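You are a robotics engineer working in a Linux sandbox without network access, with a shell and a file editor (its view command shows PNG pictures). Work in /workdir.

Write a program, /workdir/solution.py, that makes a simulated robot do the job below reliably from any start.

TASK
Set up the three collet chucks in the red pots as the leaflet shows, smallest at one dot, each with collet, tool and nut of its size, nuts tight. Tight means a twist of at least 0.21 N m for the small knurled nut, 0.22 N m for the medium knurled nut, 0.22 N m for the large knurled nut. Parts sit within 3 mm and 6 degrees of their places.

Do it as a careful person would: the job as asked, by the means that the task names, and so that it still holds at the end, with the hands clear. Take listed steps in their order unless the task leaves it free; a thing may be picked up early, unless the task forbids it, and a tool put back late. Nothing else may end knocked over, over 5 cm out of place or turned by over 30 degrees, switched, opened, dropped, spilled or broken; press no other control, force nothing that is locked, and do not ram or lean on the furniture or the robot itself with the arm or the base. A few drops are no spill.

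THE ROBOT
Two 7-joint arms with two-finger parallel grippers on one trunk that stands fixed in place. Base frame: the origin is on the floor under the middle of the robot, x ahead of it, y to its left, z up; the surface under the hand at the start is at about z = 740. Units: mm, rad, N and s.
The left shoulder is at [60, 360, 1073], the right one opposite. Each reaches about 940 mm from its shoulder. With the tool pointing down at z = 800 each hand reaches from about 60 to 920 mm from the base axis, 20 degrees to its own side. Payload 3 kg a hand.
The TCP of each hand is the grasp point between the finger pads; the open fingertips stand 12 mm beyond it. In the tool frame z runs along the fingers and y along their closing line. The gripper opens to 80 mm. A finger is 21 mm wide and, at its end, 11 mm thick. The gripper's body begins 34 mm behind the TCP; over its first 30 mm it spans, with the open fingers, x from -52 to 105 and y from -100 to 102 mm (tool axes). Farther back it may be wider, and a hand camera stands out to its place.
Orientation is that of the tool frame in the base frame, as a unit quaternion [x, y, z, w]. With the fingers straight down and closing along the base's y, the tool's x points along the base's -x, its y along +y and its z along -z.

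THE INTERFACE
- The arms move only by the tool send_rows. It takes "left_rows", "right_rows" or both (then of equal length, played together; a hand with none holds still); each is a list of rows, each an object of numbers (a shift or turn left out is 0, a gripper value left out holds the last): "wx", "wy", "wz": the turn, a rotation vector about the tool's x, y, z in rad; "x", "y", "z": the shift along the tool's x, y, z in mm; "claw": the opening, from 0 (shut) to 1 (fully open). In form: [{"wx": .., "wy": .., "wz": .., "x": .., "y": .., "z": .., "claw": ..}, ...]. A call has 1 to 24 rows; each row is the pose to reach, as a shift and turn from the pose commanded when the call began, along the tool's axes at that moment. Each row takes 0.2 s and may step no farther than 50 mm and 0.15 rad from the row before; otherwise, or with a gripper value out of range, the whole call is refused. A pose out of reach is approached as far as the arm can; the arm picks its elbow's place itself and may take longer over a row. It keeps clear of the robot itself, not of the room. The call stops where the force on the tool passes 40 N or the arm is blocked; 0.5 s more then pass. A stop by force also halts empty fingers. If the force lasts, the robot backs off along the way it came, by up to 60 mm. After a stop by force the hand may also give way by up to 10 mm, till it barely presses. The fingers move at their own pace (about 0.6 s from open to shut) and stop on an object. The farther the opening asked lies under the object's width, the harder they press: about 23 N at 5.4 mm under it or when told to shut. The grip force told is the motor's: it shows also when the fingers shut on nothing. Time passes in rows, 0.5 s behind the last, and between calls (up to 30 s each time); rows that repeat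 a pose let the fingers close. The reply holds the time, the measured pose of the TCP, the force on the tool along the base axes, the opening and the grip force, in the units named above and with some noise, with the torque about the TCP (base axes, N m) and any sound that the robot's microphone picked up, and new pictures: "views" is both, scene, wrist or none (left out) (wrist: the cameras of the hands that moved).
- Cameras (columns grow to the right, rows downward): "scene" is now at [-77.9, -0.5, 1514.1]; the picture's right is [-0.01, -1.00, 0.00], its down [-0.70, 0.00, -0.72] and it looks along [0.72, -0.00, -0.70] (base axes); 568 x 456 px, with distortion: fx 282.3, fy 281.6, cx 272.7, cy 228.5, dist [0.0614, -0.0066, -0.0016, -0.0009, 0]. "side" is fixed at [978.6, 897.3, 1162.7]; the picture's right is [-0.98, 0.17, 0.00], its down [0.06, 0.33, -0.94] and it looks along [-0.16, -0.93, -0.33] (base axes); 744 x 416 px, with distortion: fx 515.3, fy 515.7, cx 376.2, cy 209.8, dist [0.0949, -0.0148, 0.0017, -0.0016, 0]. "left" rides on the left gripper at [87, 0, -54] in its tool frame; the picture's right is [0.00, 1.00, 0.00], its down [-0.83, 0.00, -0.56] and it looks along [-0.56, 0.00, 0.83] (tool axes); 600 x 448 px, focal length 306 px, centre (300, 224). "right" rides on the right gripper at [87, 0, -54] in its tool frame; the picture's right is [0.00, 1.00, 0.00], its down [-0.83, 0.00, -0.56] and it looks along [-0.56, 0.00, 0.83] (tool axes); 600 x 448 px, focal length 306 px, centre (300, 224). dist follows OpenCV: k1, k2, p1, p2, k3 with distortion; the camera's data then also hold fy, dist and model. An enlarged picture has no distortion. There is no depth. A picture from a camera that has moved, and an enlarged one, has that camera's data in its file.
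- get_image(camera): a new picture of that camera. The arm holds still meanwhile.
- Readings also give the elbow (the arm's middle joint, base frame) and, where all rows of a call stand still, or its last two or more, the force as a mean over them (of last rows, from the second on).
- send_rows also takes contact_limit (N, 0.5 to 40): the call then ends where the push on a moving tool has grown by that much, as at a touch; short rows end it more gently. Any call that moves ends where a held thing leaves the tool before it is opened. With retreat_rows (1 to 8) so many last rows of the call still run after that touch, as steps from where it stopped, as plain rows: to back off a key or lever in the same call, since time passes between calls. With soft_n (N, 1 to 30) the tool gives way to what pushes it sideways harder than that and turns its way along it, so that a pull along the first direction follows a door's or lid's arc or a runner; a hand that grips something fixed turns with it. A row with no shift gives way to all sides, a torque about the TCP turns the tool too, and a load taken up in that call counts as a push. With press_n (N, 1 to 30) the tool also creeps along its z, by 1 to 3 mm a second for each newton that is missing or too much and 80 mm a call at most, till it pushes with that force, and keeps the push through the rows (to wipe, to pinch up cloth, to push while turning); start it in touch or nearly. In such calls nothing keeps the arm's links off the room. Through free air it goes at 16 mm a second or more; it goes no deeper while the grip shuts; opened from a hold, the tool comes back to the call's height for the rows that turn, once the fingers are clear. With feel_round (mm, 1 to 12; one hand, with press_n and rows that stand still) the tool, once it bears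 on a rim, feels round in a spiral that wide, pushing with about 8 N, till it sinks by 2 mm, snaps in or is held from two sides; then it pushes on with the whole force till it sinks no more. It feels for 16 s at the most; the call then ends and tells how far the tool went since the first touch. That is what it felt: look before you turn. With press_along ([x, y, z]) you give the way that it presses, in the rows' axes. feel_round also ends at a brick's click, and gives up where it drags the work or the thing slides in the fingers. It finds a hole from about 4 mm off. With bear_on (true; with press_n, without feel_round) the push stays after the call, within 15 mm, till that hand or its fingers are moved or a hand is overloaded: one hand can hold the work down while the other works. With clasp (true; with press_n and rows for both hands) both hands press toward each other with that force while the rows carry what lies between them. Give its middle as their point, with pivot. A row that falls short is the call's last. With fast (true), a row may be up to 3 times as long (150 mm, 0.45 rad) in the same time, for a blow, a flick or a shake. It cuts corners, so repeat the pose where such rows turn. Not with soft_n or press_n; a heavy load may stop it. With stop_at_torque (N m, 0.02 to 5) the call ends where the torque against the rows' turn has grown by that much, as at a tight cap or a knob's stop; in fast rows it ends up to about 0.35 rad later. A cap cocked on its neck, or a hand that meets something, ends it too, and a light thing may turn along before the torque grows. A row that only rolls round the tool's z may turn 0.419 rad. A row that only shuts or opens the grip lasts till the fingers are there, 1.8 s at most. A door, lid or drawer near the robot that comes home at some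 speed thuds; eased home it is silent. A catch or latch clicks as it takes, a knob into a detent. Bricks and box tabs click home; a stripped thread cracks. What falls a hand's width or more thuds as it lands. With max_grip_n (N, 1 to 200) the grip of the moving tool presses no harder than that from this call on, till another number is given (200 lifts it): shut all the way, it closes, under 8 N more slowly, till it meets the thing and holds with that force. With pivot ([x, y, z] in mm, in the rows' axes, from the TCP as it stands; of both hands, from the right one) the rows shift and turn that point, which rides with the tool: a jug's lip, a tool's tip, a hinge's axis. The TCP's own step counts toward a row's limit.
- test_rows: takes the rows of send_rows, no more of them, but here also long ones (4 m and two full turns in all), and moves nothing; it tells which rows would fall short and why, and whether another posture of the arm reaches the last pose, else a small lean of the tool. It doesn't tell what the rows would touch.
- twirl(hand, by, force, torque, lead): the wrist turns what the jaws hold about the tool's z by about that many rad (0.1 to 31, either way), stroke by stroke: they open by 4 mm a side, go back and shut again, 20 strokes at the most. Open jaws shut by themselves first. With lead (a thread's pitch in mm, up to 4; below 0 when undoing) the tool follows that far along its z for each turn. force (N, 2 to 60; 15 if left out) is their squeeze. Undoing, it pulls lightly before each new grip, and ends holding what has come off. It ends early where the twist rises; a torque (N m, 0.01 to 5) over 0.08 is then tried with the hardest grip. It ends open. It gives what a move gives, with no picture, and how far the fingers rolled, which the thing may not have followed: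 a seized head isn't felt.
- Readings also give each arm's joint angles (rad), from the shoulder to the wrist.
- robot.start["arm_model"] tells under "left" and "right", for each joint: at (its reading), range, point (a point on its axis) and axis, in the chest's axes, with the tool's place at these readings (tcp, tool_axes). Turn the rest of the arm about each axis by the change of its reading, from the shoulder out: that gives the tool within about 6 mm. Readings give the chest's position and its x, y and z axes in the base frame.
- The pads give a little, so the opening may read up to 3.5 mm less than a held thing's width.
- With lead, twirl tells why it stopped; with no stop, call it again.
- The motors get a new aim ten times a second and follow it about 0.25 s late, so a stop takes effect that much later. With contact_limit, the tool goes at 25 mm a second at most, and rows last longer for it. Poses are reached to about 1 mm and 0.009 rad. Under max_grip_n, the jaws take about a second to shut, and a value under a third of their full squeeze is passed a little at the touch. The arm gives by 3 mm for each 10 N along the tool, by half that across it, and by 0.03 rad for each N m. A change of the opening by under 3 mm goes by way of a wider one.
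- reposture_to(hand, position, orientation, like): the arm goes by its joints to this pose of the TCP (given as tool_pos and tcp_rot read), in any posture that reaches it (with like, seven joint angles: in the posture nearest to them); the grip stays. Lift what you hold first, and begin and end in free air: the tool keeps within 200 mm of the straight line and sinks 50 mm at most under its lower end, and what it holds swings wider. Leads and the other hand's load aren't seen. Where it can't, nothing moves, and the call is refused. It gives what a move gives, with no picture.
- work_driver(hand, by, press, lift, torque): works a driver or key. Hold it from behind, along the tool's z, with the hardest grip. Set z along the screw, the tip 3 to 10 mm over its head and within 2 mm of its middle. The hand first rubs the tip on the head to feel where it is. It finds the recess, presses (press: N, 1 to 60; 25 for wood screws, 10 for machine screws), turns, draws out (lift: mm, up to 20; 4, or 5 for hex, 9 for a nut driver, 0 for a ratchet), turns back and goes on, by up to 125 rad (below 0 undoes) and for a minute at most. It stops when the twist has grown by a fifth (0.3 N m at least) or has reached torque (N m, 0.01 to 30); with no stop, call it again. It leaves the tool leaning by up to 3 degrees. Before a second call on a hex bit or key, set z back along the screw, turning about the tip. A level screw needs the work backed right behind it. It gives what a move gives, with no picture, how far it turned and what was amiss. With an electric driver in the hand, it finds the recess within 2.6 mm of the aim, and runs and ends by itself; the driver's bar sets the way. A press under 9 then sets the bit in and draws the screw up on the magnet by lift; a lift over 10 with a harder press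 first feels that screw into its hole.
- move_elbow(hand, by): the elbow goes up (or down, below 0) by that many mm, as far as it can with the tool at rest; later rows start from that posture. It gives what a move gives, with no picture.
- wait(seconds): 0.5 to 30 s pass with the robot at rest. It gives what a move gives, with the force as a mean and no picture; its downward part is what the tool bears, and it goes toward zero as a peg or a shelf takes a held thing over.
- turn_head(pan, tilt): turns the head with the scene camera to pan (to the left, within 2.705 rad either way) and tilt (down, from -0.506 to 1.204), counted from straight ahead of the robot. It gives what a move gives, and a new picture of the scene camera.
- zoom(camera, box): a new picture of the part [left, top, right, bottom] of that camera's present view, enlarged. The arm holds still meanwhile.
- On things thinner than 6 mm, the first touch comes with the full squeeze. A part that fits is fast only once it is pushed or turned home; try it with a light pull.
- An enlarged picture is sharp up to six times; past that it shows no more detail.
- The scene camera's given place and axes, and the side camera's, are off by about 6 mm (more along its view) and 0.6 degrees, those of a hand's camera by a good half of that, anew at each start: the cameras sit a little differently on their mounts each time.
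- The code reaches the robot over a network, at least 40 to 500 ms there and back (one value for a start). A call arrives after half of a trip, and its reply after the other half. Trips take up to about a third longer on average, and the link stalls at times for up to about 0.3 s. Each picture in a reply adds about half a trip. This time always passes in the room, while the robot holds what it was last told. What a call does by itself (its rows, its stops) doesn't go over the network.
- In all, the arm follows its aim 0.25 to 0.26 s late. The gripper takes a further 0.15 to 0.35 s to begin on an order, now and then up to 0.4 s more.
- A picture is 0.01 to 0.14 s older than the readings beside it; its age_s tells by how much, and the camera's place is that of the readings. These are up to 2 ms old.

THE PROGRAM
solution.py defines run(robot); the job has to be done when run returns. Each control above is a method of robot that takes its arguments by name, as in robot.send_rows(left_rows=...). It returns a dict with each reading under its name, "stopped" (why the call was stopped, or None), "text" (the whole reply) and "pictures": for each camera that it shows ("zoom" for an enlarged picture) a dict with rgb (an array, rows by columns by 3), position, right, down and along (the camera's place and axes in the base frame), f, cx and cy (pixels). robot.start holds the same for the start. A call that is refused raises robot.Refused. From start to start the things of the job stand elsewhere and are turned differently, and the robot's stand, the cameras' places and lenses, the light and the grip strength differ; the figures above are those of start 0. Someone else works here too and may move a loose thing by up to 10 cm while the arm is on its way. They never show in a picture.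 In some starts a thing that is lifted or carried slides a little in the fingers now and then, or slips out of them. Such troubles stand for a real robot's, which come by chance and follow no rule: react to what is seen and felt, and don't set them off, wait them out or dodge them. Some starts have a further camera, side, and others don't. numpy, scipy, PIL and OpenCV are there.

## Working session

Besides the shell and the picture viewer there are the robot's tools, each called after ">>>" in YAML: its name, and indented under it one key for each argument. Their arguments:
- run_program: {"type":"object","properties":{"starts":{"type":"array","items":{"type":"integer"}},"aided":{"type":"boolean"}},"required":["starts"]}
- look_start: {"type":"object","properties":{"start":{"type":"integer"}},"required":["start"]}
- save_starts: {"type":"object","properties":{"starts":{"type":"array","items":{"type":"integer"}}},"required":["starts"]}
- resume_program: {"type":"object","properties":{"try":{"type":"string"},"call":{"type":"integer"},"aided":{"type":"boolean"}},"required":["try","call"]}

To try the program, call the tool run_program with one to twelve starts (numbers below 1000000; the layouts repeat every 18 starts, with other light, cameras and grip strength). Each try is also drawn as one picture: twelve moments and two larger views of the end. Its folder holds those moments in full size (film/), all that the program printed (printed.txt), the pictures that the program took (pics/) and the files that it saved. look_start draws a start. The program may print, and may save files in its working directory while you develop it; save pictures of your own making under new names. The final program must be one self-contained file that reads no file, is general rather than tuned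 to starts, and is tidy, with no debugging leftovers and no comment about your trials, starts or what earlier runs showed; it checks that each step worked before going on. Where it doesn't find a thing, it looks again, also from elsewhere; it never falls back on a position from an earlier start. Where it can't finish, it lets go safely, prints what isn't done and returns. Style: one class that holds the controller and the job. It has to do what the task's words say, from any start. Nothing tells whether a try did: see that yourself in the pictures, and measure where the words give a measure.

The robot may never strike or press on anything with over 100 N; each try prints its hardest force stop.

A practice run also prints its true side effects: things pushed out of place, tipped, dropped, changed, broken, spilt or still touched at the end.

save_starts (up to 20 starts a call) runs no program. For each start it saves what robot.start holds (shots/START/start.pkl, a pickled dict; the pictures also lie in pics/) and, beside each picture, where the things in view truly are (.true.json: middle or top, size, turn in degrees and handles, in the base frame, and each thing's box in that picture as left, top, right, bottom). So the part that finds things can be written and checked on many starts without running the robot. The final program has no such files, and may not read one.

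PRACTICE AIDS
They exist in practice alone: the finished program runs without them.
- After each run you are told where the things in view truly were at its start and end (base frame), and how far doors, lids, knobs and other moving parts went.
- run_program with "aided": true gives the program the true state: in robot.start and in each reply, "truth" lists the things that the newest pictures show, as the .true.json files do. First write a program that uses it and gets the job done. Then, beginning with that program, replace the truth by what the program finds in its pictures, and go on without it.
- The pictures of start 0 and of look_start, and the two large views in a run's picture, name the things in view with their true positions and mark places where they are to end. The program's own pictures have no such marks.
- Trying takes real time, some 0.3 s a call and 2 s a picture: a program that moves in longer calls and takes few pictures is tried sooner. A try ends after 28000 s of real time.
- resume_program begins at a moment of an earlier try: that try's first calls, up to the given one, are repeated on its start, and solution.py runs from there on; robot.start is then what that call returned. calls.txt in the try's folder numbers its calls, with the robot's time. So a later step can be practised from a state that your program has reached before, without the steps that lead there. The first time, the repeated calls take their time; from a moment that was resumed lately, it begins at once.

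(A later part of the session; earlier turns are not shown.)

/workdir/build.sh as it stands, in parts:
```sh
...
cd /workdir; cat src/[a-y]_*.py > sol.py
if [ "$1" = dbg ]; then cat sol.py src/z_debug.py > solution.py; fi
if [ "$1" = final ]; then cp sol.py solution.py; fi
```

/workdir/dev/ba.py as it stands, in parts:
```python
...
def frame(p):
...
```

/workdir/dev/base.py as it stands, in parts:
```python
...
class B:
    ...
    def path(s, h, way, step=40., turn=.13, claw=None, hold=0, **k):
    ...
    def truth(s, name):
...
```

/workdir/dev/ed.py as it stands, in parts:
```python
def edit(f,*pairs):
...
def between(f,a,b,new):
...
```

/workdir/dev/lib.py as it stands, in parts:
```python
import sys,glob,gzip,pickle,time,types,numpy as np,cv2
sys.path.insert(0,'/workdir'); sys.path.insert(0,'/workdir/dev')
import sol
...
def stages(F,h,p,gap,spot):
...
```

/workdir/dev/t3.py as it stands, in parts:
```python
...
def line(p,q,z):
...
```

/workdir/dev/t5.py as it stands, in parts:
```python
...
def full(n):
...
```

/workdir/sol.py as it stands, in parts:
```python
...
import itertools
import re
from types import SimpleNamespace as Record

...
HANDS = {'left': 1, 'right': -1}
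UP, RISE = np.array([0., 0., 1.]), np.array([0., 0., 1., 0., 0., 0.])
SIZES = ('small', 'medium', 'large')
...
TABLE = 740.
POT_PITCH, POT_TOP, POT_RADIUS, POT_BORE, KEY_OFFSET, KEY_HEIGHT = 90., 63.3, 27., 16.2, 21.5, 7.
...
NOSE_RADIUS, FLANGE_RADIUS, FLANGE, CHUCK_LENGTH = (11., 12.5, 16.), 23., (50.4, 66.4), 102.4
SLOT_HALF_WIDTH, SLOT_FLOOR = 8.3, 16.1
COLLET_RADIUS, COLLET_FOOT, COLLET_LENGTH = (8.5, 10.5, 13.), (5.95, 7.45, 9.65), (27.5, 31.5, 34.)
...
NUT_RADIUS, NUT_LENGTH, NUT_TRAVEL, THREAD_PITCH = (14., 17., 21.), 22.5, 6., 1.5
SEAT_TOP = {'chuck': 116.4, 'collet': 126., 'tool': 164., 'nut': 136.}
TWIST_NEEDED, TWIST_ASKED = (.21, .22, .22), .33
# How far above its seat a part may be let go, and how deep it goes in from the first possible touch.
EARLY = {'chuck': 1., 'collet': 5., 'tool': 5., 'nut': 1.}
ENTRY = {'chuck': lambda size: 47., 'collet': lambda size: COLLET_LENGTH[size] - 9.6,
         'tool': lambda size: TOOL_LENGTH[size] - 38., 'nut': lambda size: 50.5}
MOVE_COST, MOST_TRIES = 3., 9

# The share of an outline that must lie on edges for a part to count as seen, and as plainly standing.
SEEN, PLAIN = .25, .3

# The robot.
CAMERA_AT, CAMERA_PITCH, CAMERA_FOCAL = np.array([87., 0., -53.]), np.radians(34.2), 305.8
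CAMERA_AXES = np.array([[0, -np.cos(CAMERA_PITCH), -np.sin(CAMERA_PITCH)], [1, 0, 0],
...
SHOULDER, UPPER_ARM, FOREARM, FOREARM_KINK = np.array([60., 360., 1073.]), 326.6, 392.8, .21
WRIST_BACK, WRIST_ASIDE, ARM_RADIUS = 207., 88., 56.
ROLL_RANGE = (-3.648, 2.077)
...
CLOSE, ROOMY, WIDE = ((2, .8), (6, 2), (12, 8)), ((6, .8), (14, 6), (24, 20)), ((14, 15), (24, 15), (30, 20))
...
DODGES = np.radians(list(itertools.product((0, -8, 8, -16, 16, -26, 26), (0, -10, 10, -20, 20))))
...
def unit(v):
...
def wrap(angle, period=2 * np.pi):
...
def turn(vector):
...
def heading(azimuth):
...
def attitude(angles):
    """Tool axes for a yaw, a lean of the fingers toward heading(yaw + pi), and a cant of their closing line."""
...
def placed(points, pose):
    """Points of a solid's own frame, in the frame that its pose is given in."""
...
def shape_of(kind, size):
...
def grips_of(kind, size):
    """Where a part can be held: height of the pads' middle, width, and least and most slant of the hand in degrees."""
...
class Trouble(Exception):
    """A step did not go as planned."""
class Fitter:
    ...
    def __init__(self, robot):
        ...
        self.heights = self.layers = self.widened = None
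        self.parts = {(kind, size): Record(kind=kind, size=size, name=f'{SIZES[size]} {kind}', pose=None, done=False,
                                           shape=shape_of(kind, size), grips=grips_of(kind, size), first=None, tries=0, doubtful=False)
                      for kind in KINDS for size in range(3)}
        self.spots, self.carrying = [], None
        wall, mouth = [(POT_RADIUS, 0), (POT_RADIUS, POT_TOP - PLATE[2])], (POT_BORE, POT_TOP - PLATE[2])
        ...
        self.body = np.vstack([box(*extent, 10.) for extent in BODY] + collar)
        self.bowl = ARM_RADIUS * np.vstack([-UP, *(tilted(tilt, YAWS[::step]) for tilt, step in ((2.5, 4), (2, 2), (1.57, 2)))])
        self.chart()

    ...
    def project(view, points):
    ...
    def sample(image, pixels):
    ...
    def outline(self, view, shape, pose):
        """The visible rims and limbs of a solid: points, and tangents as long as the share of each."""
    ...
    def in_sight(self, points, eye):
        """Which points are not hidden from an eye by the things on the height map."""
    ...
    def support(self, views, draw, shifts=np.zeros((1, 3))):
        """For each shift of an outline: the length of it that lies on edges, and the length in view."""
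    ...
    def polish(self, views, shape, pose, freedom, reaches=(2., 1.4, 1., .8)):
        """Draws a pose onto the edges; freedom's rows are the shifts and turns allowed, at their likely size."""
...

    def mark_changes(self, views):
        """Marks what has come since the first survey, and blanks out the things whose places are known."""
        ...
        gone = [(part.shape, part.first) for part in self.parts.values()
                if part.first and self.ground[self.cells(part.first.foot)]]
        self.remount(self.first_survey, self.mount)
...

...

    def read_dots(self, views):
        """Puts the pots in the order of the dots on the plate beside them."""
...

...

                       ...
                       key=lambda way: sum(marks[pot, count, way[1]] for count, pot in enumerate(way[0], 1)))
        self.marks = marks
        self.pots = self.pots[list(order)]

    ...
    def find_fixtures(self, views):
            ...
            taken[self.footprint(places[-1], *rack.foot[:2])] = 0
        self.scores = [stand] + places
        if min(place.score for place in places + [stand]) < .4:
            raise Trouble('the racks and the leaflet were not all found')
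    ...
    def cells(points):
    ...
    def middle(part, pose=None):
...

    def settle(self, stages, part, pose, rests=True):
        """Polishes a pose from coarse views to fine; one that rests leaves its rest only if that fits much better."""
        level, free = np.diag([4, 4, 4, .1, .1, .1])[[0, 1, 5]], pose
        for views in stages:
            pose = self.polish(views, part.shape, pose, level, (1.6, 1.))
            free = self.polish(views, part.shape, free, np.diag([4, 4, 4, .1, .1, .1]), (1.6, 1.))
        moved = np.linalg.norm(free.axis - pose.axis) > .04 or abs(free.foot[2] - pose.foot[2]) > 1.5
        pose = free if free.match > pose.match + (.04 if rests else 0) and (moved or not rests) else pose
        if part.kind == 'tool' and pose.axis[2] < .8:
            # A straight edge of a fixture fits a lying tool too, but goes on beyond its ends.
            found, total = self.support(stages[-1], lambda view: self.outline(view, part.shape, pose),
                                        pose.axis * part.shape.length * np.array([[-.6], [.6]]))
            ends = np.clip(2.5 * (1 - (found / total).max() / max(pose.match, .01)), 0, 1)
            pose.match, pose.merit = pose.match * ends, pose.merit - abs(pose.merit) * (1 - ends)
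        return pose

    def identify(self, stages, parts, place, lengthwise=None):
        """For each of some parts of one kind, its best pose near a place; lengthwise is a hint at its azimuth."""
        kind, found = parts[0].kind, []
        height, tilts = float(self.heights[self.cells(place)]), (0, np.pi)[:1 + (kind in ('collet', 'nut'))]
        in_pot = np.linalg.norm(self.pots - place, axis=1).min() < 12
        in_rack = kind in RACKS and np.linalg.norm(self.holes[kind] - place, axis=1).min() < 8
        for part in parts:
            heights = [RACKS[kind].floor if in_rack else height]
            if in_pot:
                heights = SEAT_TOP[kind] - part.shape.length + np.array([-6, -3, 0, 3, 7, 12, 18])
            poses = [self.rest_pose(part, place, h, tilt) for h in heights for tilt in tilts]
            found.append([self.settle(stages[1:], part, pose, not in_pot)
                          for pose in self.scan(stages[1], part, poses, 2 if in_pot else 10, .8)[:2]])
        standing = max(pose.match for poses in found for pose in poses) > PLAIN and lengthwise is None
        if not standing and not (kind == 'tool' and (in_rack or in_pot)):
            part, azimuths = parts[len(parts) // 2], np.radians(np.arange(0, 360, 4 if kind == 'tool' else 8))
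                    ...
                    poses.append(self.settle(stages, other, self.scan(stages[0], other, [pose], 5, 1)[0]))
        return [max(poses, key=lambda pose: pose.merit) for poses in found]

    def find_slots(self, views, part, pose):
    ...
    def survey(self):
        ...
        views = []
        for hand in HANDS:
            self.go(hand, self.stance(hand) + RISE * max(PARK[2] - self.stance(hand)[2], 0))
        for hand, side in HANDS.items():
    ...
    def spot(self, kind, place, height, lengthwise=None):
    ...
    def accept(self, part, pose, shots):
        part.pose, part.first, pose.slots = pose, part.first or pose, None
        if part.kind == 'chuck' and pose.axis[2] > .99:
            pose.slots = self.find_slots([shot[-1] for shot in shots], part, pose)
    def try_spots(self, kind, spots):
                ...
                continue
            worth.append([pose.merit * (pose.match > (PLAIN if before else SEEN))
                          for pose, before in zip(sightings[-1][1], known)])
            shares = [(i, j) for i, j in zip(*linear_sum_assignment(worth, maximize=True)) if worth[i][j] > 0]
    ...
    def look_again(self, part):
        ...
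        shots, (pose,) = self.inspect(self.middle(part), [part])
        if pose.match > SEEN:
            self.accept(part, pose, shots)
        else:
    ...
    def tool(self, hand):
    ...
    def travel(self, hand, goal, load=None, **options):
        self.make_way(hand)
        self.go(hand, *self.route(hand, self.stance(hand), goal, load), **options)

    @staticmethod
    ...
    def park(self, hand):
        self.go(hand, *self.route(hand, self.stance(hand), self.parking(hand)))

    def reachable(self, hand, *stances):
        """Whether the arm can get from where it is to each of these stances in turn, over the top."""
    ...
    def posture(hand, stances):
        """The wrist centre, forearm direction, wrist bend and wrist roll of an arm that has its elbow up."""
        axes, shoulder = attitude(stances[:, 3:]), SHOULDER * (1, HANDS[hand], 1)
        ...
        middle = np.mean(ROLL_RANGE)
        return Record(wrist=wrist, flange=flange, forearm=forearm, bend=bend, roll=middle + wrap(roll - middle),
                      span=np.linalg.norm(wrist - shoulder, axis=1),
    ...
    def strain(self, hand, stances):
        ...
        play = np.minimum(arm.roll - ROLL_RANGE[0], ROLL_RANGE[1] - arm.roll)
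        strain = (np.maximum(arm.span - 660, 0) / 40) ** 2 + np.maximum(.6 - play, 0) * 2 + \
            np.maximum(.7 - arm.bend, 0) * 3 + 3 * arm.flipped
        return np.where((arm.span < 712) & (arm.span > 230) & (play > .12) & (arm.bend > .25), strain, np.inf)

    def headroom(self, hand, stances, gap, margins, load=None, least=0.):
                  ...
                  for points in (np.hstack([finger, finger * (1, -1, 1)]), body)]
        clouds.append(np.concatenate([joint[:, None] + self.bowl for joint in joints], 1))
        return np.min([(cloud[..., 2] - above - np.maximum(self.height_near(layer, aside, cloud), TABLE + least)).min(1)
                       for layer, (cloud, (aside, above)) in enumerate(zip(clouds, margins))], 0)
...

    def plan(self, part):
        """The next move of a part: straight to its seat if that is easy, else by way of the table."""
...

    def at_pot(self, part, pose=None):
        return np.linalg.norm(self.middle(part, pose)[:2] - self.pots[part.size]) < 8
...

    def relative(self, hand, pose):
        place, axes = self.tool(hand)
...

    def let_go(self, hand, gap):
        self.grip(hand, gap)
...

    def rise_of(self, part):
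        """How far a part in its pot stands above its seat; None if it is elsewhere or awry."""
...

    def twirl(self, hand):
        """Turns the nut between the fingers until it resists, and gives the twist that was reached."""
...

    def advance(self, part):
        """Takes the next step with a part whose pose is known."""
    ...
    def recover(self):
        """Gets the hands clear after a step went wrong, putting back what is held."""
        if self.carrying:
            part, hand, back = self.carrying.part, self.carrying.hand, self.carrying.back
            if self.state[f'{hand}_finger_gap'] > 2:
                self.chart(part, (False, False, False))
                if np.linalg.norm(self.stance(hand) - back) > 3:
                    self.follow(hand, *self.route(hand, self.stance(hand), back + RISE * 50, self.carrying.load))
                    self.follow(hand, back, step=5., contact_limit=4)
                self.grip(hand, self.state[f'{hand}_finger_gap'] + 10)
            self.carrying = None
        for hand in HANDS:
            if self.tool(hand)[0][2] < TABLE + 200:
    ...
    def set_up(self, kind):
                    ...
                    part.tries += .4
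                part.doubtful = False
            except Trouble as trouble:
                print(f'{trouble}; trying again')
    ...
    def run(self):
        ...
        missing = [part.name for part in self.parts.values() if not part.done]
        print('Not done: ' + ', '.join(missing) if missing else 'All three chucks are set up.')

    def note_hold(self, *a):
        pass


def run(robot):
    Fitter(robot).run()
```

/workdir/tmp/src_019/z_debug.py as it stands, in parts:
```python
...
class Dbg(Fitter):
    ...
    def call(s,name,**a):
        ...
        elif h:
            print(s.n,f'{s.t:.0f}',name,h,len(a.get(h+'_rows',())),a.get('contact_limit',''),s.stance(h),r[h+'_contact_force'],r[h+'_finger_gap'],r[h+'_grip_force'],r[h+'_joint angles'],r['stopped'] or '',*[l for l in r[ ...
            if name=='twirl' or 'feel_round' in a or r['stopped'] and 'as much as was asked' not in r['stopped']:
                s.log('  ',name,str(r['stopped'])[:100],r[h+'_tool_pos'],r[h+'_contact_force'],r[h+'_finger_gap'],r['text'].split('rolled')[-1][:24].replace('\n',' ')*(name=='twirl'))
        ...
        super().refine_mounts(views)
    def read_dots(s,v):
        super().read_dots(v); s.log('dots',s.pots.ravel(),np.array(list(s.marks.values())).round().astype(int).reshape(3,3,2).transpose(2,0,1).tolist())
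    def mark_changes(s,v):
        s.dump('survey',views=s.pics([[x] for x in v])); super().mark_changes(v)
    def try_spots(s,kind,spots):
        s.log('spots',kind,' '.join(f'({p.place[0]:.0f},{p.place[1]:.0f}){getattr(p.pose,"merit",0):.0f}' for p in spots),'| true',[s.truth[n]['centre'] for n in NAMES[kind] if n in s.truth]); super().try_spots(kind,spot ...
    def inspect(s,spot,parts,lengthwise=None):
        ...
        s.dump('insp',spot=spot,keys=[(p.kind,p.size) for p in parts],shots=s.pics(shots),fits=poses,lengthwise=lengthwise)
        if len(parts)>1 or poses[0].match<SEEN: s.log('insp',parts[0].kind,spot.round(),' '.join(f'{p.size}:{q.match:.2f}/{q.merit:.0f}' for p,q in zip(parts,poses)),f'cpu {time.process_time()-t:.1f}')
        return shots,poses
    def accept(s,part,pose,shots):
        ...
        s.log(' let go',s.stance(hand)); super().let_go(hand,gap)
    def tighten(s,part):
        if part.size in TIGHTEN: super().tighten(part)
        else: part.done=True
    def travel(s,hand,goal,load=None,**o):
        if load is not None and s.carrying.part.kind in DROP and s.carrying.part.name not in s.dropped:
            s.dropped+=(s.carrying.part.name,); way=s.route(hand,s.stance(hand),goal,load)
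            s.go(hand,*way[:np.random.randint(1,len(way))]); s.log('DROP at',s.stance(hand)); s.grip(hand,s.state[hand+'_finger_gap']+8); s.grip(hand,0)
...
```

View /workdir/tmp/a.png

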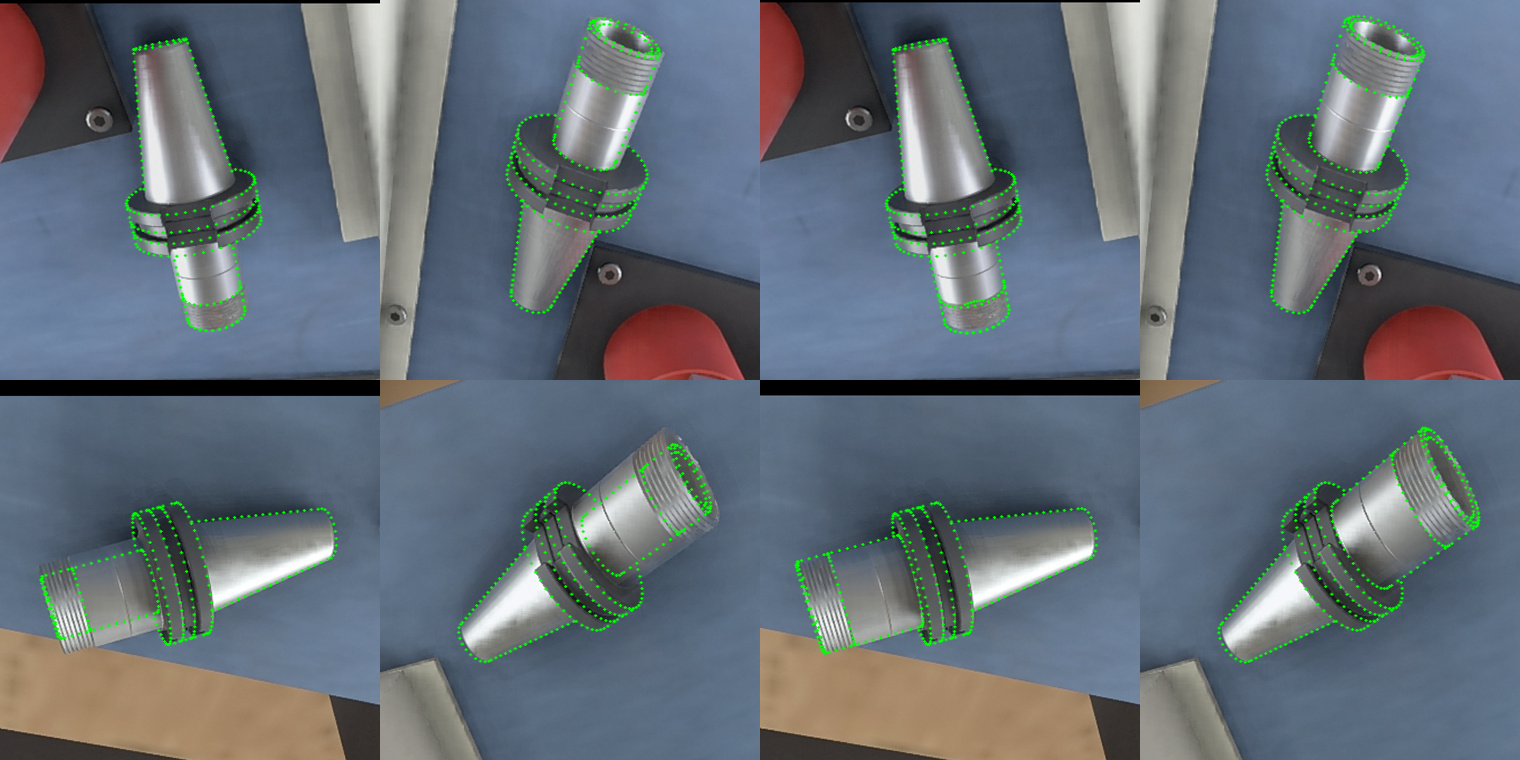

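```bash
cd /workdir; cat > tmp/p.py <<'E'
import sys; sys.path.insert(0,'/workdir/dev')
from ed import *
edit('a_head.py',("TWIST_NEEDED, TWIST_ASKED = (.21, .22, .22), .33\n","# The twist that shows a nut has met its seat, and the twist aimed for: half as much again as is needed.\nTWIST_FELT, TWIST_ASKED = .11, .33\n"),
("SEEN, PLAIN = .25, .3\n","SEEN, PLAIN = .25, .3\n# The least length of outline that must do so, less a fifth of all in view.\nLEAST_MERIT = {'chuck': 30., 'collet': 11., 'tool': 3.5, 'nut': 17.}\n"),
("WRIST_BACK, WRIST_ASIDE, ARM_RADIUS = 207., 88., 56.","WRIST_BACK, WRIST_ASIDE, ARM_RADIUS, ELBOW_RADIUS, ELBOW_SWAY = 207., 88., 56., 92., .5"),
("SLOT_HALF_WIDTH, SLOT_FLOOR = 8.3, 16.1","SLOT_HALF_WIDTH, SLOT_FLOOR, CHUCK_BALANCE = 8.3, 16.1, 57."),
("import re\n",""))
edit('b_init.py',("""        self.parts = {(kind, size): Record(kind=kind, size=size, name=f'{SIZES[size]} {kind}', pose=None, done=False,
                                           shape=shape_of(kind, size), grips=grips_of(kind, size), first=None, tries=0, doubtful=False)
""","""        self.parts = {(kind, size): Record(kind=kind, size=size, name=f'{SIZES[size]} {kind}',
                                           shape=shape_of(kind, size), grips=grips_of(kind, size), pose=None,
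                                           first=None, done=False, doubtful=False, jammed=False, failed=[], tries=0)
"""),("self.bowl = ARM_RADIUS * np.vstack","self.bowl = np.vstack"))
edit('c_see.py',("""                if part.first and self.ground[self.cells(part.first.foot)]]""","""                if part.first and (part.pose or self.ground[self.cells(part.first.foot)])]"""))
between('d_parts.py','    def settle(','    def identify(','''    def settle(self, stages, part, pose, rests=True):
        """Polishes a pose from coarse views to fine; one that rests leaves its rest only if that fits better."""
        loose, upright, free = np.diag([4, 4, 4, .1, .1, .1]), abs(pose.axis[2]) > .99, pose
        for views in stages:
            pose = self.polish(views, part.shape, pose, loose[[0, 1, 5]], (1.6, 1.))
            free = self.polish(views, part.shape, free, loose, (1.6, 1.))
        if part.kind == 'tool' and upright:
            return pose
        moved = np.linalg.norm(free.axis - pose.axis) > .025 or abs(free.foot[2] - pose.foot[2]) > 1.2
        if free.match > pose.match + rests * (.04 if upright else .02) and (moved or not rests):
            pose = free
        if part.kind == 'tool':
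            # A straight edge of a fixture fits a lying tool too, but goes on beyond its ends.
            found, total = self.support(stages[-1], lambda view: self.outline(view, part.shape, pose),
                                        pose.axis * part.shape.length * np.array([[-.6], [.6]]))
            ends = np.clip(2.5 * (1 - (found / total).max() / max(pose.match, .01)), 0, 1)
            pose.match, pose.merit = pose.match * ends, pose.merit - abs(pose.merit) * (1 - ends)
        return pose

    def credible(self, views, part, pose):
        """Whether a fit has edges enough and the right colour: collets are gold, and nothing else is."""
        points, colours = placed(part.shape.cloud[::9] * (.8, .8, 1), pose), []
        for view in views:
            colours += list(self.sample(view.rgb, self.project(view, points)[None])[0][self.in_sight(points, view.eye)])
        gold = sum(red > 1.3 * blue + 1 for red, _, blue in colours) > len(colours) / 2
        return pose.match > SEEN and pose.merit > LEAST_MERIT[part.kind] and gold == (part.kind == 'collet')

''')
edit('d_parts.py',("SEAT_TOP[kind] - part.shape.length + np.array([-6, -3, 0, 3, 7, 12, 18])",
"SEAT_TOP[kind] - part.shape.length + np.array([-6, -3] * (kind == 'nut') + [0, 4, 7, 12, 18])"),
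("        standing = max(pose.match for poses in found for pose in poses) > PLAIN and lengthwise is None\n",
"""        standing = lengthwise is None and any(pose.match > PLAIN and self.credible(stages[0], part, pose)
                                              for part, poses in zip(parts, found) for pose in poses)
"""),
("        return [max(poses, key=lambda pose: pose.merit) for poses in found]\n",
"""        return [max((pose for pose in poses if self.credible(stages[0], part, pose)),
                    key=lambda pose: pose.merit, default=None) for part, poses in zip(parts, found)]
"""),
("its best pose near a place; lengthwise is a hint at its azimuth.","its best pose near a place, if any; lengthwise hints at its azimuth."),
("""            worth.append([pose.merit * (pose.match > (PLAIN if before else SEEN))
""","""            worth.append([pose.merit if pose and (pose.match > PLAIN or not before) else 0
"""),
("""        if pose.match > SEEN:
            self.accept""","""        if pose:
            self.accept"""),
("""        part.pose, part.first, pose.slots = pose, part.first or pose, None
""","""        part.pose, part.first, part.doubtful, pose.slots = pose, part.first or pose, False, None
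"""))
edit('e_move.py',("""        self.go(hand, *self.route(hand, self.stance(hand), goal, load), **options)
""","""        *way, goal = self.route(hand, self.stance(hand), goal, load)
        self.go(hand, *way, **options)
        self.lift_elbow(hand)
        self.go(hand, goal, **options)

    def lift_elbow(self, hand):
        \"\"\"Brings the elbow back up where it has drifted aside.\"\"\"
        sag = self.posture(hand, self.stance(hand)[None]).elbows[0][0, 2] - self.state[f'{hand}_elbow'][2]
        if sag > 12:
            self.call('move_elbow', hand=hand, by=float(sag))
"""),("""        self.go(hand, *self.route(hand, self.stance(hand), self.parking(hand)))
""","""        self.go(hand, *self.route(hand, self.stance(hand), self.parking(hand)))
        self.lift_elbow(hand)
"""),
('"""The wrist centre, forearm direction, wrist bend and wrist roll of an arm that has its elbow up."""','"""The places and angles of the wrist of an arm that has its elbow up, and where the elbow may sway to."""'),
("""        return Record(wrist=wrist, flange=flange,""","""        ray = unit(wrist - shoulder)
        upward, hub = unit(UP - ray * ray[:, 2:]), wrist - ray * FOREARM * np.cos(corner)[:, None]
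        elbows = [hub + FOREARM * np.sin(corner)[:, None] * (upward * np.cos(sway) + np.cross(upward, ray) * np.sin(sway))
                  for sway in (0, -ELBOW_SWAY, ELBOW_SWAY)]
        return Record(wrist=wrist, flange=flange, elbows=elbows,"""),
("(np.maximum(arm.span - 660, 0) / 40) ** 2","(np.maximum(arm.span - 635, 0) / 36) ** 2"),("arm.span < 712","arm.span < 704"),
("""        clouds.append(np.concatenate([joint[:, None] + self.bowl for joint in joints], 1))
""","""        joints += [(elbow + arm.wrist) / 2 for elbow in arm.elbows]
        clouds.append(np.hstack([joint[:, None] + ARM_RADIUS * self.bowl for joint in joints] +
                                [elbow[:, None] + ELBOW_RADIUS * self.bowl for elbow in arm.elbows]))
"""))
between('f_plan.py','    def plan(','    def at_pot(','''    def plan(self, part, takes=None):
        """The next move of a part: straight to its seat if that is easy, else by way of the table.

        takes is given for a part that is already in the hand.
        """
        seat, keyed = self.seat(part), part.kind == 'chuck' and part.pose.slots is not None
        if not takes:
            self.chart(part, (False, True, True))
            takes = self.options(part, part.pose, dodges=DODGES)
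            takes.update(self.options(part, part.pose, keyed=True) if keyed else {})
            takes = {hold: [(cost + self.mistrust(part, hold[0], stance), stance, gap) for cost, stance, gap in ways]
                     for hold, ways in takes.items()}
        self.chart(part, (False, False, False))
        finals = [(seat, self.options(part, seat, EARLY[part.kind], seat.slots is not None), 0)]
        if part.kind == 'chuck' and not (keyed and self.at_pot(part)):
            on_keys = Record(foot=seat.foot + UP * KEY_HEIGHT, axis=UP)
            finals.append((on_keys, self.options(part, on_keys, EARLY[part.kind]), MOVE_COST))
        puts = finals
        if self.cheapest(takes, finals) > MOVE_COST + 3:
            stops = self.layovers(part)
            for _ in range(2):
                for stop in stops:
                    stop.onward = self.cheapest(stop.takes, puts) + MOVE_COST
                puts = finals + [(pose, ways, extra + stop.onward) for stop in stops if np.isfinite(stop.onward)
                                 for pose, ways, extra in stop.puts]
        moves = []
        for target, ways, extra in puts:
            for hold in ways.keys() & takes.keys():
                yaw, idle = self.stance(hold[0])[3], .5 * self.parked(hold[0])
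                moves += [Record(part=part, hand=hold[0], key=hold, grip=part.grips[hold[1]], target=target,
                                 take=take, put=put, open=opening, release=release,
                                 cost=first + second + extra + idle + .1 * (abs(take[3] - yaw) + abs(put[3] - take[3])))
                          for first, take, opening in takes[hold] for second, put, release in ways[hold]]
        refused = []
        for move in sorted(moves, key=lambda move: move.cost):
            if len(refused) < 25 and not any(move.hand == other.hand and abs(move.take - other.take).max() < 1 and
                                             abs(move.put - other.put).max() < .3 for other in refused):
                if self.reachable(move.hand, move.take, move.put + RISE * 50, move.put):
                    return move
                refused.append(move)
        raise Trouble(f'no way was found to grip the {part.name}')

    @staticmethod
    def mistrust(part, hand, stance):
        """The extra cost of a grasp that is like those which have gone wrong."""
        return sum(.6 + 2 * (np.linalg.norm(stance[3:] - move.take[3:]) < .4)
                   for move in part.failed if move.hand == hand)

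''')
between('g_job.py','    def relative(','    def rise_of(','''    def take(self, move):
        """Grips a part after a last look from just above it, and notes its pose in the hand."""
        part, hand, (height, width, *_) = move.part, move.hand, move.grip
        self.chart(part)
        lift = max(-self.headroom(hand, move.take[None], 80., ROOMY)[0], 40.)
        self.travel(hand, move.take + RISE * lift, gap=80)
        shot = self.shoot(hand, self.middle(part), part.shape.length * .55 + 22)
        seen = self.polish(shot[1:2], part.shape, part.pose, 4 * np.eye(6)[:2], (4., 2.))
        seen = self.polish(shot[2:], part.shape, seen, 4 * np.eye(6)[:2], (1.6, 1.))
        shift = (seen.foot - part.pose.foot) / 2
        if seen.match < .6 * part.pose.match or np.linalg.norm(shift) > 1:
            shift = 0 * shift
            if not any(np.linalg.norm(other.take[:3] - move.take[:3]) < 20 for other in part.failed[-2:-1]):
                raise Trouble(f'the {part.name} may have been moved')
        stance = move.take + np.r_[shift, 0, 0, 0]
        self.go(hand, stance + RISE * lift, gap=move.open)
        self.trim(hand, stance + RISE * lift, 1.)
        if self.follow(hand, stance + RISE * 3, step=5., contact_limit=6):
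            raise Trouble(f'the hand met something beside the {part.name}')
        self.follow(hand, stance, contact_limit=4)
        if self.tool(hand)[0][2] > stance[2] + 2.5:
            raise Trouble(f'the hand did not get down to the {part.name}')
        self.carrying = Record(move=move, back=stance)
        gap = self.grip(hand, 0)
        if part.kind == 'chuck' and height > FLANGE[1]:
            self.check_size(part, gap)
        if not width - 4.2 < gap < width + 1.5:
            raise Trouble(f'the fingers closed to {gap} mm on the {part.name}')
        place, axes = self.tool(hand)
        axis = unit(part.pose.axis @ axes * (1, 0, 1))
        pads = (part.pose.foot + shift + part.pose.axis * height - place) @ axes * (1, 0, 1)
        self.carrying.hold = Record(foot=pads - axis * height, axis=axis)

    def check_size(self, part, gap):
        """Exchanges two chucks in the records if the width of the nose in the fingers is that of the other."""
        for size, radius in enumerate(NOSE_RADIUS):
            other = self.parts['chuck', size]
            if other is not part and not other.done and abs(gap + .2 - 2 * radius) < .8:
                part.pose, other.pose, other.doubtful = other.pose, part.pose, True
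                raise Trouble(f'the {part.name} is really the {other.name}')

    def load(self):
        """Points of the part in the hand, in the tool's frame."""
        return placed(self.carrying.move.part.shape.cloud[::12], self.carrying.hold)

    def swings(self, move, hold):
        """The angles by which a part may have swung between the pads: far only where a chuck's weight pulls it."""
        part, play = move.part, 0 if move.part.kind == 'tool' else 8
        levers = [np.cross(attitude(stance[3:])[2], hold.axis * (CHUCK_BALANCE - move.grip[0]))[1]
                  for stance in (move.take, self.stance(move.hand)) if part.kind == 'chuck'] or [0]
        return np.radians(np.arange(-64 if min(levers) < -8 else -play, (64 if max(levers) > 8 else play) + 1, 2))

    def fit_hold(self, shot, part, pose, pads, closing, swings):
        """The best pose for a part that may have slid down between the pads or swung about their closing line."""
        tried, freedom, aside = [], np.zeros((4, 6)), unit(np.cross(closing, UP))
        shifts = np.array([UP * z + aside * x for z in np.arange(-14, 3.1) for x in np.arange(-4, 4.1)])
        for angle in swings:
            swing = turn(closing * angle)
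            swung = Record(foot=pads + swing @ (pose.foot - pads), axis=swing @ pose.axis)
            found, total = self.support(shot[1:2], lambda view: self.outline(view, part.shape, swung), shifts)
            merit = found / total - np.linalg.norm(shifts * (.006, .006, .002), axis=1) - .06 * abs(angle)
            tried.append(Record(foot=swung.foot + shifts[merit.argmax()], axis=swung.axis, merit=merit.max()))
        freedom[:3, :3], freedom[3, 3:] = (UP, closing * .5, aside * .5), closing * .02 * (len(swings) > 1)
        fits = [pose] + sorted(tried, key=lambda pose: -pose.merit)[:3]
        for view in shot[1:]:
            fits = [self.polish([view], part.shape, fit, freedom, (1.6, 1.)) for fit in fits]
        return max(fits, key=lambda fit: fit.match + .02 * (fit is fits[0]))

    def check_hold(self):
        """Looks at the part in the hand; if it has slid, notes its new pose there and says so."""
        move, hold = self.carrying.move, self.carrying.hold
        part, hand, (place, axes) = move.part, move.hand, self.tool(move.hand)
        if self.state[f'{hand}_finger_gap'] < move.grip[1] - 5:
            raise Trouble(f'the {part.name} has left the fingers')
        pose = Record(foot=place + axes @ hold.foot, axis=axes @ hold.axis)
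        shot = self.shoot(hand, pose.foot + pose.axis * part.shape.length / 2, part.shape.length * .45 + 16)
        seen = self.fit_hold(shot, part, pose, pose.foot + pose.axis * move.grip[0], axes[:, 1], self.swings(move, hold))
        if seen.match < .8 * SEEN:
            raise Trouble(f'the {part.name} sits askew in the fingers')
        slid = np.linalg.norm(seen.foot - pose.foot) > 2.2 or np.linalg.norm(seen.axis - pose.axis) > .035
        if slid:
            self.carrying.hold = Record(foot=(seen.foot - place) @ axes, axis=seen.axis @ axes)
        return slid

    def slant(self):
        return np.arctan2(self.carrying.hold.axis[0], -self.carrying.hold.axis[2])

    def aim(self):
        """The stance that brings the part in the hand to its target, the yaw as planned."""
        move = self.carrying.move
        yaw, axis = move.put[3], move.target.axis
        angles = yaw, wrap(self.slant() + np.arctan2(axis @ heading(yaw), axis[2])), 0
        return np.r_[move.target.foot - attitude(angles) @ self.carrying.hold.foot, angles]

    def hover(self, height):
        """Brings the part in the hand over its target, until a look shows that it has not slid on the way."""
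        for _ in range(3):
            if not self.check_hold():
                break
            self.go(self.carrying.move.hand, self.aim() + RISE * height, step=15.)
        return self.aim()

    def lower(self, hand, stance, limit):
        """Lowers a held part until it bears, slowly at the last; gives how far above the stance that was."""
        if self.tool(hand)[0][2] < stance[2] + 4 or not self.follow(hand, stance + RISE * 3, step=5., contact_limit=limit):
            self.follow(hand, stance - RISE * 1.5, step=1.5, contact_limit=limit)
        return self.tool(hand)[0][2] - stance[2]

    def insert(self, part, hand):
        """Lowers a held part into its seat from just above, feeling for the way in if it meets a rim."""
        depth, limit = ENTRY[part.kind](part.size), 8 if part.kind == 'chuck' else 4
        for _ in range(3):
            stance = self.hover(depth + 20)
            self.go(hand, stance + RISE * (depth + 11))
            self.trim(hand, stance + RISE * (depth + 11))
            short = self.lower(hand, stance, limit)
            if short > DROP_IN[part.kind] and part.kind != 'chuck':
                self.call('send_rows', **{f'{hand}_rows': [{'z': 0.}] * 3}, press_n=6, feel_round=4,
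                          press_along=list(-self.tool(hand)[1][2]))
                short = self.lower(hand, np.r_[self.stance(hand)[:2], stance[2:]], limit)
            if short < DROP_IN[part.kind]:
                return
            self.go(hand, np.r_[self.stance(hand)[:2], stance[2] + depth + 20, stance[3:]], step=10.)
        raise Trouble(f'the {part.name} did not go in')

    def carry(self, move):
        """Takes the part in the hand to its target, or to another if it has swung; gives the move as it was made."""
        part, hand = move.part, move.hand
        self.go(hand, self.stance(hand) + RISE * (90 if part.kind == 'chuck' else 30), step=10.)
        if part.kind == 'chuck' and self.check_hold():
            slant = 5 * round(np.degrees(self.slant()) / 5)
            if slant != move.key[2]:
                move = self.plan(part, {(*move.key[:2], slant, None): [(0, self.stance(hand), move.open)]})
                self.carrying.move = move
        if self.at_pot(part, move.target):
            self.travel(hand, self.aim() + RISE * (ENTRY[part.kind](part.size) + 20), self.load())
            self.insert(part, hand)
        else:
            self.travel(hand, self.aim() + RISE * 40, self.load())
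            self.lower(hand, self.hover(40), 4)
        return move

    def handle(self, part):
        """Makes one move with a part and looks where it has come to."""
        move = self.plan(part)
        hand = move.hand
        part.failed.append(move)
        self.take(move)
        self.chart(part, (False, False, False))
        if (part.kind == 'chuck' and self.at_pot(part) and self.at_pot(part, move.target)
                and abs(move.put[4] - move.take[4]) < .02):
            self.go(hand, self.stance(hand) + RISE * 3)
            self.go(hand, np.r_[self.aim()[:2], self.tool(hand)[0][2], self.aim()[3:]])
            self.lower(hand, self.aim(), 8)
        else:
            move = self.carry(move)
        part.pose, part.failed = Record(foot=move.target.foot, axis=move.target.axis), []
        self.let_go(hand, move.release)
        self.look_again(part)

    def let_go(self, hand, gap):
        self.grip(hand, gap)
        self.carrying = None
        self.go(hand, self.stance(hand) + RISE * 45, step=15.)

''')
between('g_job.py','    def twirl(','    def advance(','''    def twirl(self, hand, angle):
        """Runs a nut down by an angle or until it resists; tells whether it took the whole twist."""
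        for by in np.full(2, angle / 2) if angle > 14 else [angle]:
            stopped = self.call('twirl', hand=hand, by=float(by), lead=THREAD_PITCH, torque=TWIST_ASKED)['stopped']
            if stopped:
                return 'torque asked' in stopped
        return False

    def wring(self, hand, start, gap):
        """Tightens a nut by slow strokes with the hardest grip; tells whether it was felt to bear on its seat.

        Fingers too weak for the whole twist slip round the nut, but draw it tighter with each stroke.
        """
        def stroke(twist):
            self.go(hand, start)
            self.grip(hand, 0)
            rows = [{'wz': float(angle)} for angle in np.cumsum([.03] * 8 + [.11] * 16)]
            stopped = self.call('send_rows', **{f'{hand}_rows': rows}, stop_at_torque=twist)['stopped']
            self.grip(hand, gap)
            return bool(stopped)

        bears = any(stroke(TWIST_FELT) for _ in range(3))
        for _ in range(WRING_STROKES if bears else 0):
            if stroke(TWIST_ASKED):
                break
        return bears

    def tighten(self, part):
        """Screws down a nut that sits on its thread; it is done if it bears and is seen to have come down."""
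        self.chart(part, (False, True, True))
        way, gap = np.clip(self.rise_of(part) + NUT_TRAVEL, 0, NUT_TRAVEL), part.grips[0][1] + 14
        centre = np.r_[self.seat(part).foot[:2], TABLE + SEAT_TOP['nut'] - NUT_TRAVEL + 6]
        hand = min(HANDS, key=lambda hand: np.linalg.norm(centre - SHOULDER * (1, HANDS[hand], 1)))
        down = np.r_[centre, self.bearing(hand, centre) + HANDS[hand] * np.mean(ROLL_RANGE) + 1, 0, 0]
        start = down + RISE * way * .75
        self.travel(hand, start + RISE * 45, gap=gap)
        self.trim(hand, start + RISE * 45, 1.)
        if self.follow(hand, start, step=5., contact_limit=5):
            raise Trouble(f'the hand met something over the {part.name}')
        if part.jammed:
            self.call('twirl', hand=hand, by=-4, lead=-THREAD_PITCH)
            self.grip(hand, gap)
        self.trim(hand, start)
        bears = self.twirl(hand, 2 * np.pi * way / THREAD_PITCH + 1.5) or self.wring(hand, down, gap)
        self.go(hand, self.stance(hand) + RISE * 45, step=15.)
        self.look_again(part)
        rise = self.rise_of(part)
        part.done = bears and rise is not None and abs(rise + NUT_TRAVEL) < 1.5
        part.jammed = bears and not part.done
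        if not part.done:
            raise Trouble(f'the {part.name} is not tight')

''')
between('g_job.py','        if self.carrying:','        for hand in HANDS:\n            if self.tool','''        if self.carrying:
            part, hand, back = self.carrying.move.part, self.carrying.move.hand, self.carrying.back
            if self.state[f'{hand}_finger_gap'] > 2:
                self.chart(part, (False, False, False))
                if np.linalg.norm(self.stance(hand) - back) > 3:
                    self.follow(hand, *self.route(hand, self.stance(hand), back + RISE * 60, self.load()))
                    self.lower(hand, back, 4)
                self.grip(hand, self.state[f'{hand}_finger_gap'] + 10)
            self.carrying = None
''')
edit('g_job.py',("""                part.doubtful = False
""",""),("""    def note_hold(self, *a):
        pass

""",""),("""            print('Not done: ' +""" if 0 else "\n\n\ndef run(robot)" if 0 else "def run(robot):","def run(robot):"))
edit('a_head.py',("MOVE_COST, MOST_TRIES = 3., 9","""# How far short of its seat a part that has slid in the fingers may stop and still be in.
DROP_IN = {'chuck': 9., 'collet': 9., 'tool': 13., 'nut': 9.}
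MOVE_COST, MOST_TRIES, WRING_STROKES = 3., 9, 8"""))
edit('c_see.py',("        self.marks = marks\n",""),("        self.scores = [stand] + places\n",""))
# debug
between('z_debug.py','    def read_dots(','    def mark_changes(','''    def read_dots(s,v):
        super().read_dots(v); s.log('dots',s.pots.ravel())
    def shoot(s,*a):
        s.shot=super().shoot(*a); return s.shot
''')
between('z_debug.py','        if len(parts)>1 or poses[0]','        return shots,poses',"""        if len(parts)>1 or not poses[0]: s.log('insp',parts[0].kind,spot.round(),' '.join(f'{p.size}:{q.match:.2f}/{q.merit:.0f}' for p,q in zip(parts,poses) if q),f'cpu {time.process_time()-t:.1f}')
""")
between('z_debug.py','    def plan(','    def let_go(','''    def plan(s,part,takes=None):
        t=time.process_time(); m=super().plan(part,takes)
        s.log('REPLAN' if takes else 'PLAN',part.name,m.hand,m.key[1:],m.take,m.put,round(m.open),round(m.release),f'cost {m.cost:.1f} cpu {time.process_time()-t:.1f}'); return m
    def take(s,move):
        try: super().take(move)
        except Trouble:
            s.dump('last',key=(move.part.kind,move.part.size),shots=s.pics([s.shot])); raise
        s.log(' took',s.state[move.hand+'_finger_gap'],s.state[move.hand+'_grip_force'],'N')
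    def fit_hold(s,shot,part,pose,pads,closing,swings):
        seen=super().fit_hold(shot,part,pose,pads,closing,swings)
        s.dump('hold',key=(part.kind,part.size),shots=s.pics([shot]),fits=[pose,seen],tool=s.tool(shot[0].hand),pads=pads,swings=swings)
        s.log(' hold',s.err(part,pose),'| seen',s.err(part,seen)); return seen
''')
edit('z_debug.py',("s.carrying.part.kind in DROP and s.carrying.part.name not in s.dropped","s.carrying.move.part.kind in DROP and s.carrying.move.part.name not in s.dropped"),("s.dropped+=(s.carrying.part.name,)","s.dropped+=(s.carrying.move.part.name,)"),
("r[h+'_joint angles'],r['stopped']","r[h+'_joint angles'],r[h+'_elbow'],r['stopped']"),
("if name=='twirl' or 'feel_round' in a or r['stopped'] and 'as much as was asked' not in r['stopped']:","if name=='twirl' or 'feel_round' in a or r['stopped'] and 'as much as was asked' not in r['stopped'] and 'amount asked' not in r['stopped']:"),
("    def tighten(s,part):\n        if part.size in TIGHTEN: super().tighten(part)","""    def wring(s,*a):
        n=s.n; r=super().wring(*a); s.log('  wring',r,(s.n-n)//4,'strokes'); return r
    def tighten(s,part):
        def ang(): return s.truth[NAMES['nut'][part.size]]['yaw']-s.truth[NAMES['chuck'][part.size]]['yaw'] if s.truth else 0
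        if part.size in TIGHTEN:
            if not hasattr(part,'y0'): part.y0=ang()
            super().tighten(part); s.log('TIGHT',part.name,'phi',wrap(part.y0-ang(),360))"""))
E
python3 tmp/p.py; ./build.sh dbg; python3 -m pyflakes sol.py 2>&1 | head; tail -30 src/g_job.py
```

```text
python3.13: No module named pyflakes
                else:
                    self.advance(part)
                    part.tries += .4
            except Trouble as trouble:
                print(f'{trouble}; trying again')
                part.tries, part.doubtful = part.tries + 1, True
                self.recover()
        if not all(part.done for part in parts):
            raise Trouble(f'not every {kind} could be set up')

    def run(self):
        try:
            self.calibrate()
            for kind in KINDS:
                self.set_up(kind)
        except Trouble as trouble:
            print(f'Giving up: {trouble}')
        try:
            self.recover()
            self.chart()
            for hand in HANDS:
                self.park(hand)
        except Trouble as trouble:
            print(f'Could not park: {trouble}')
        missing = [part.name for part in self.parts.values() if not part.done]
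        print('Not done: ' + ', '.join(missing) if missing else 'All three chucks are set up.')


def run(robot):
    Fitter(robot).run()
```

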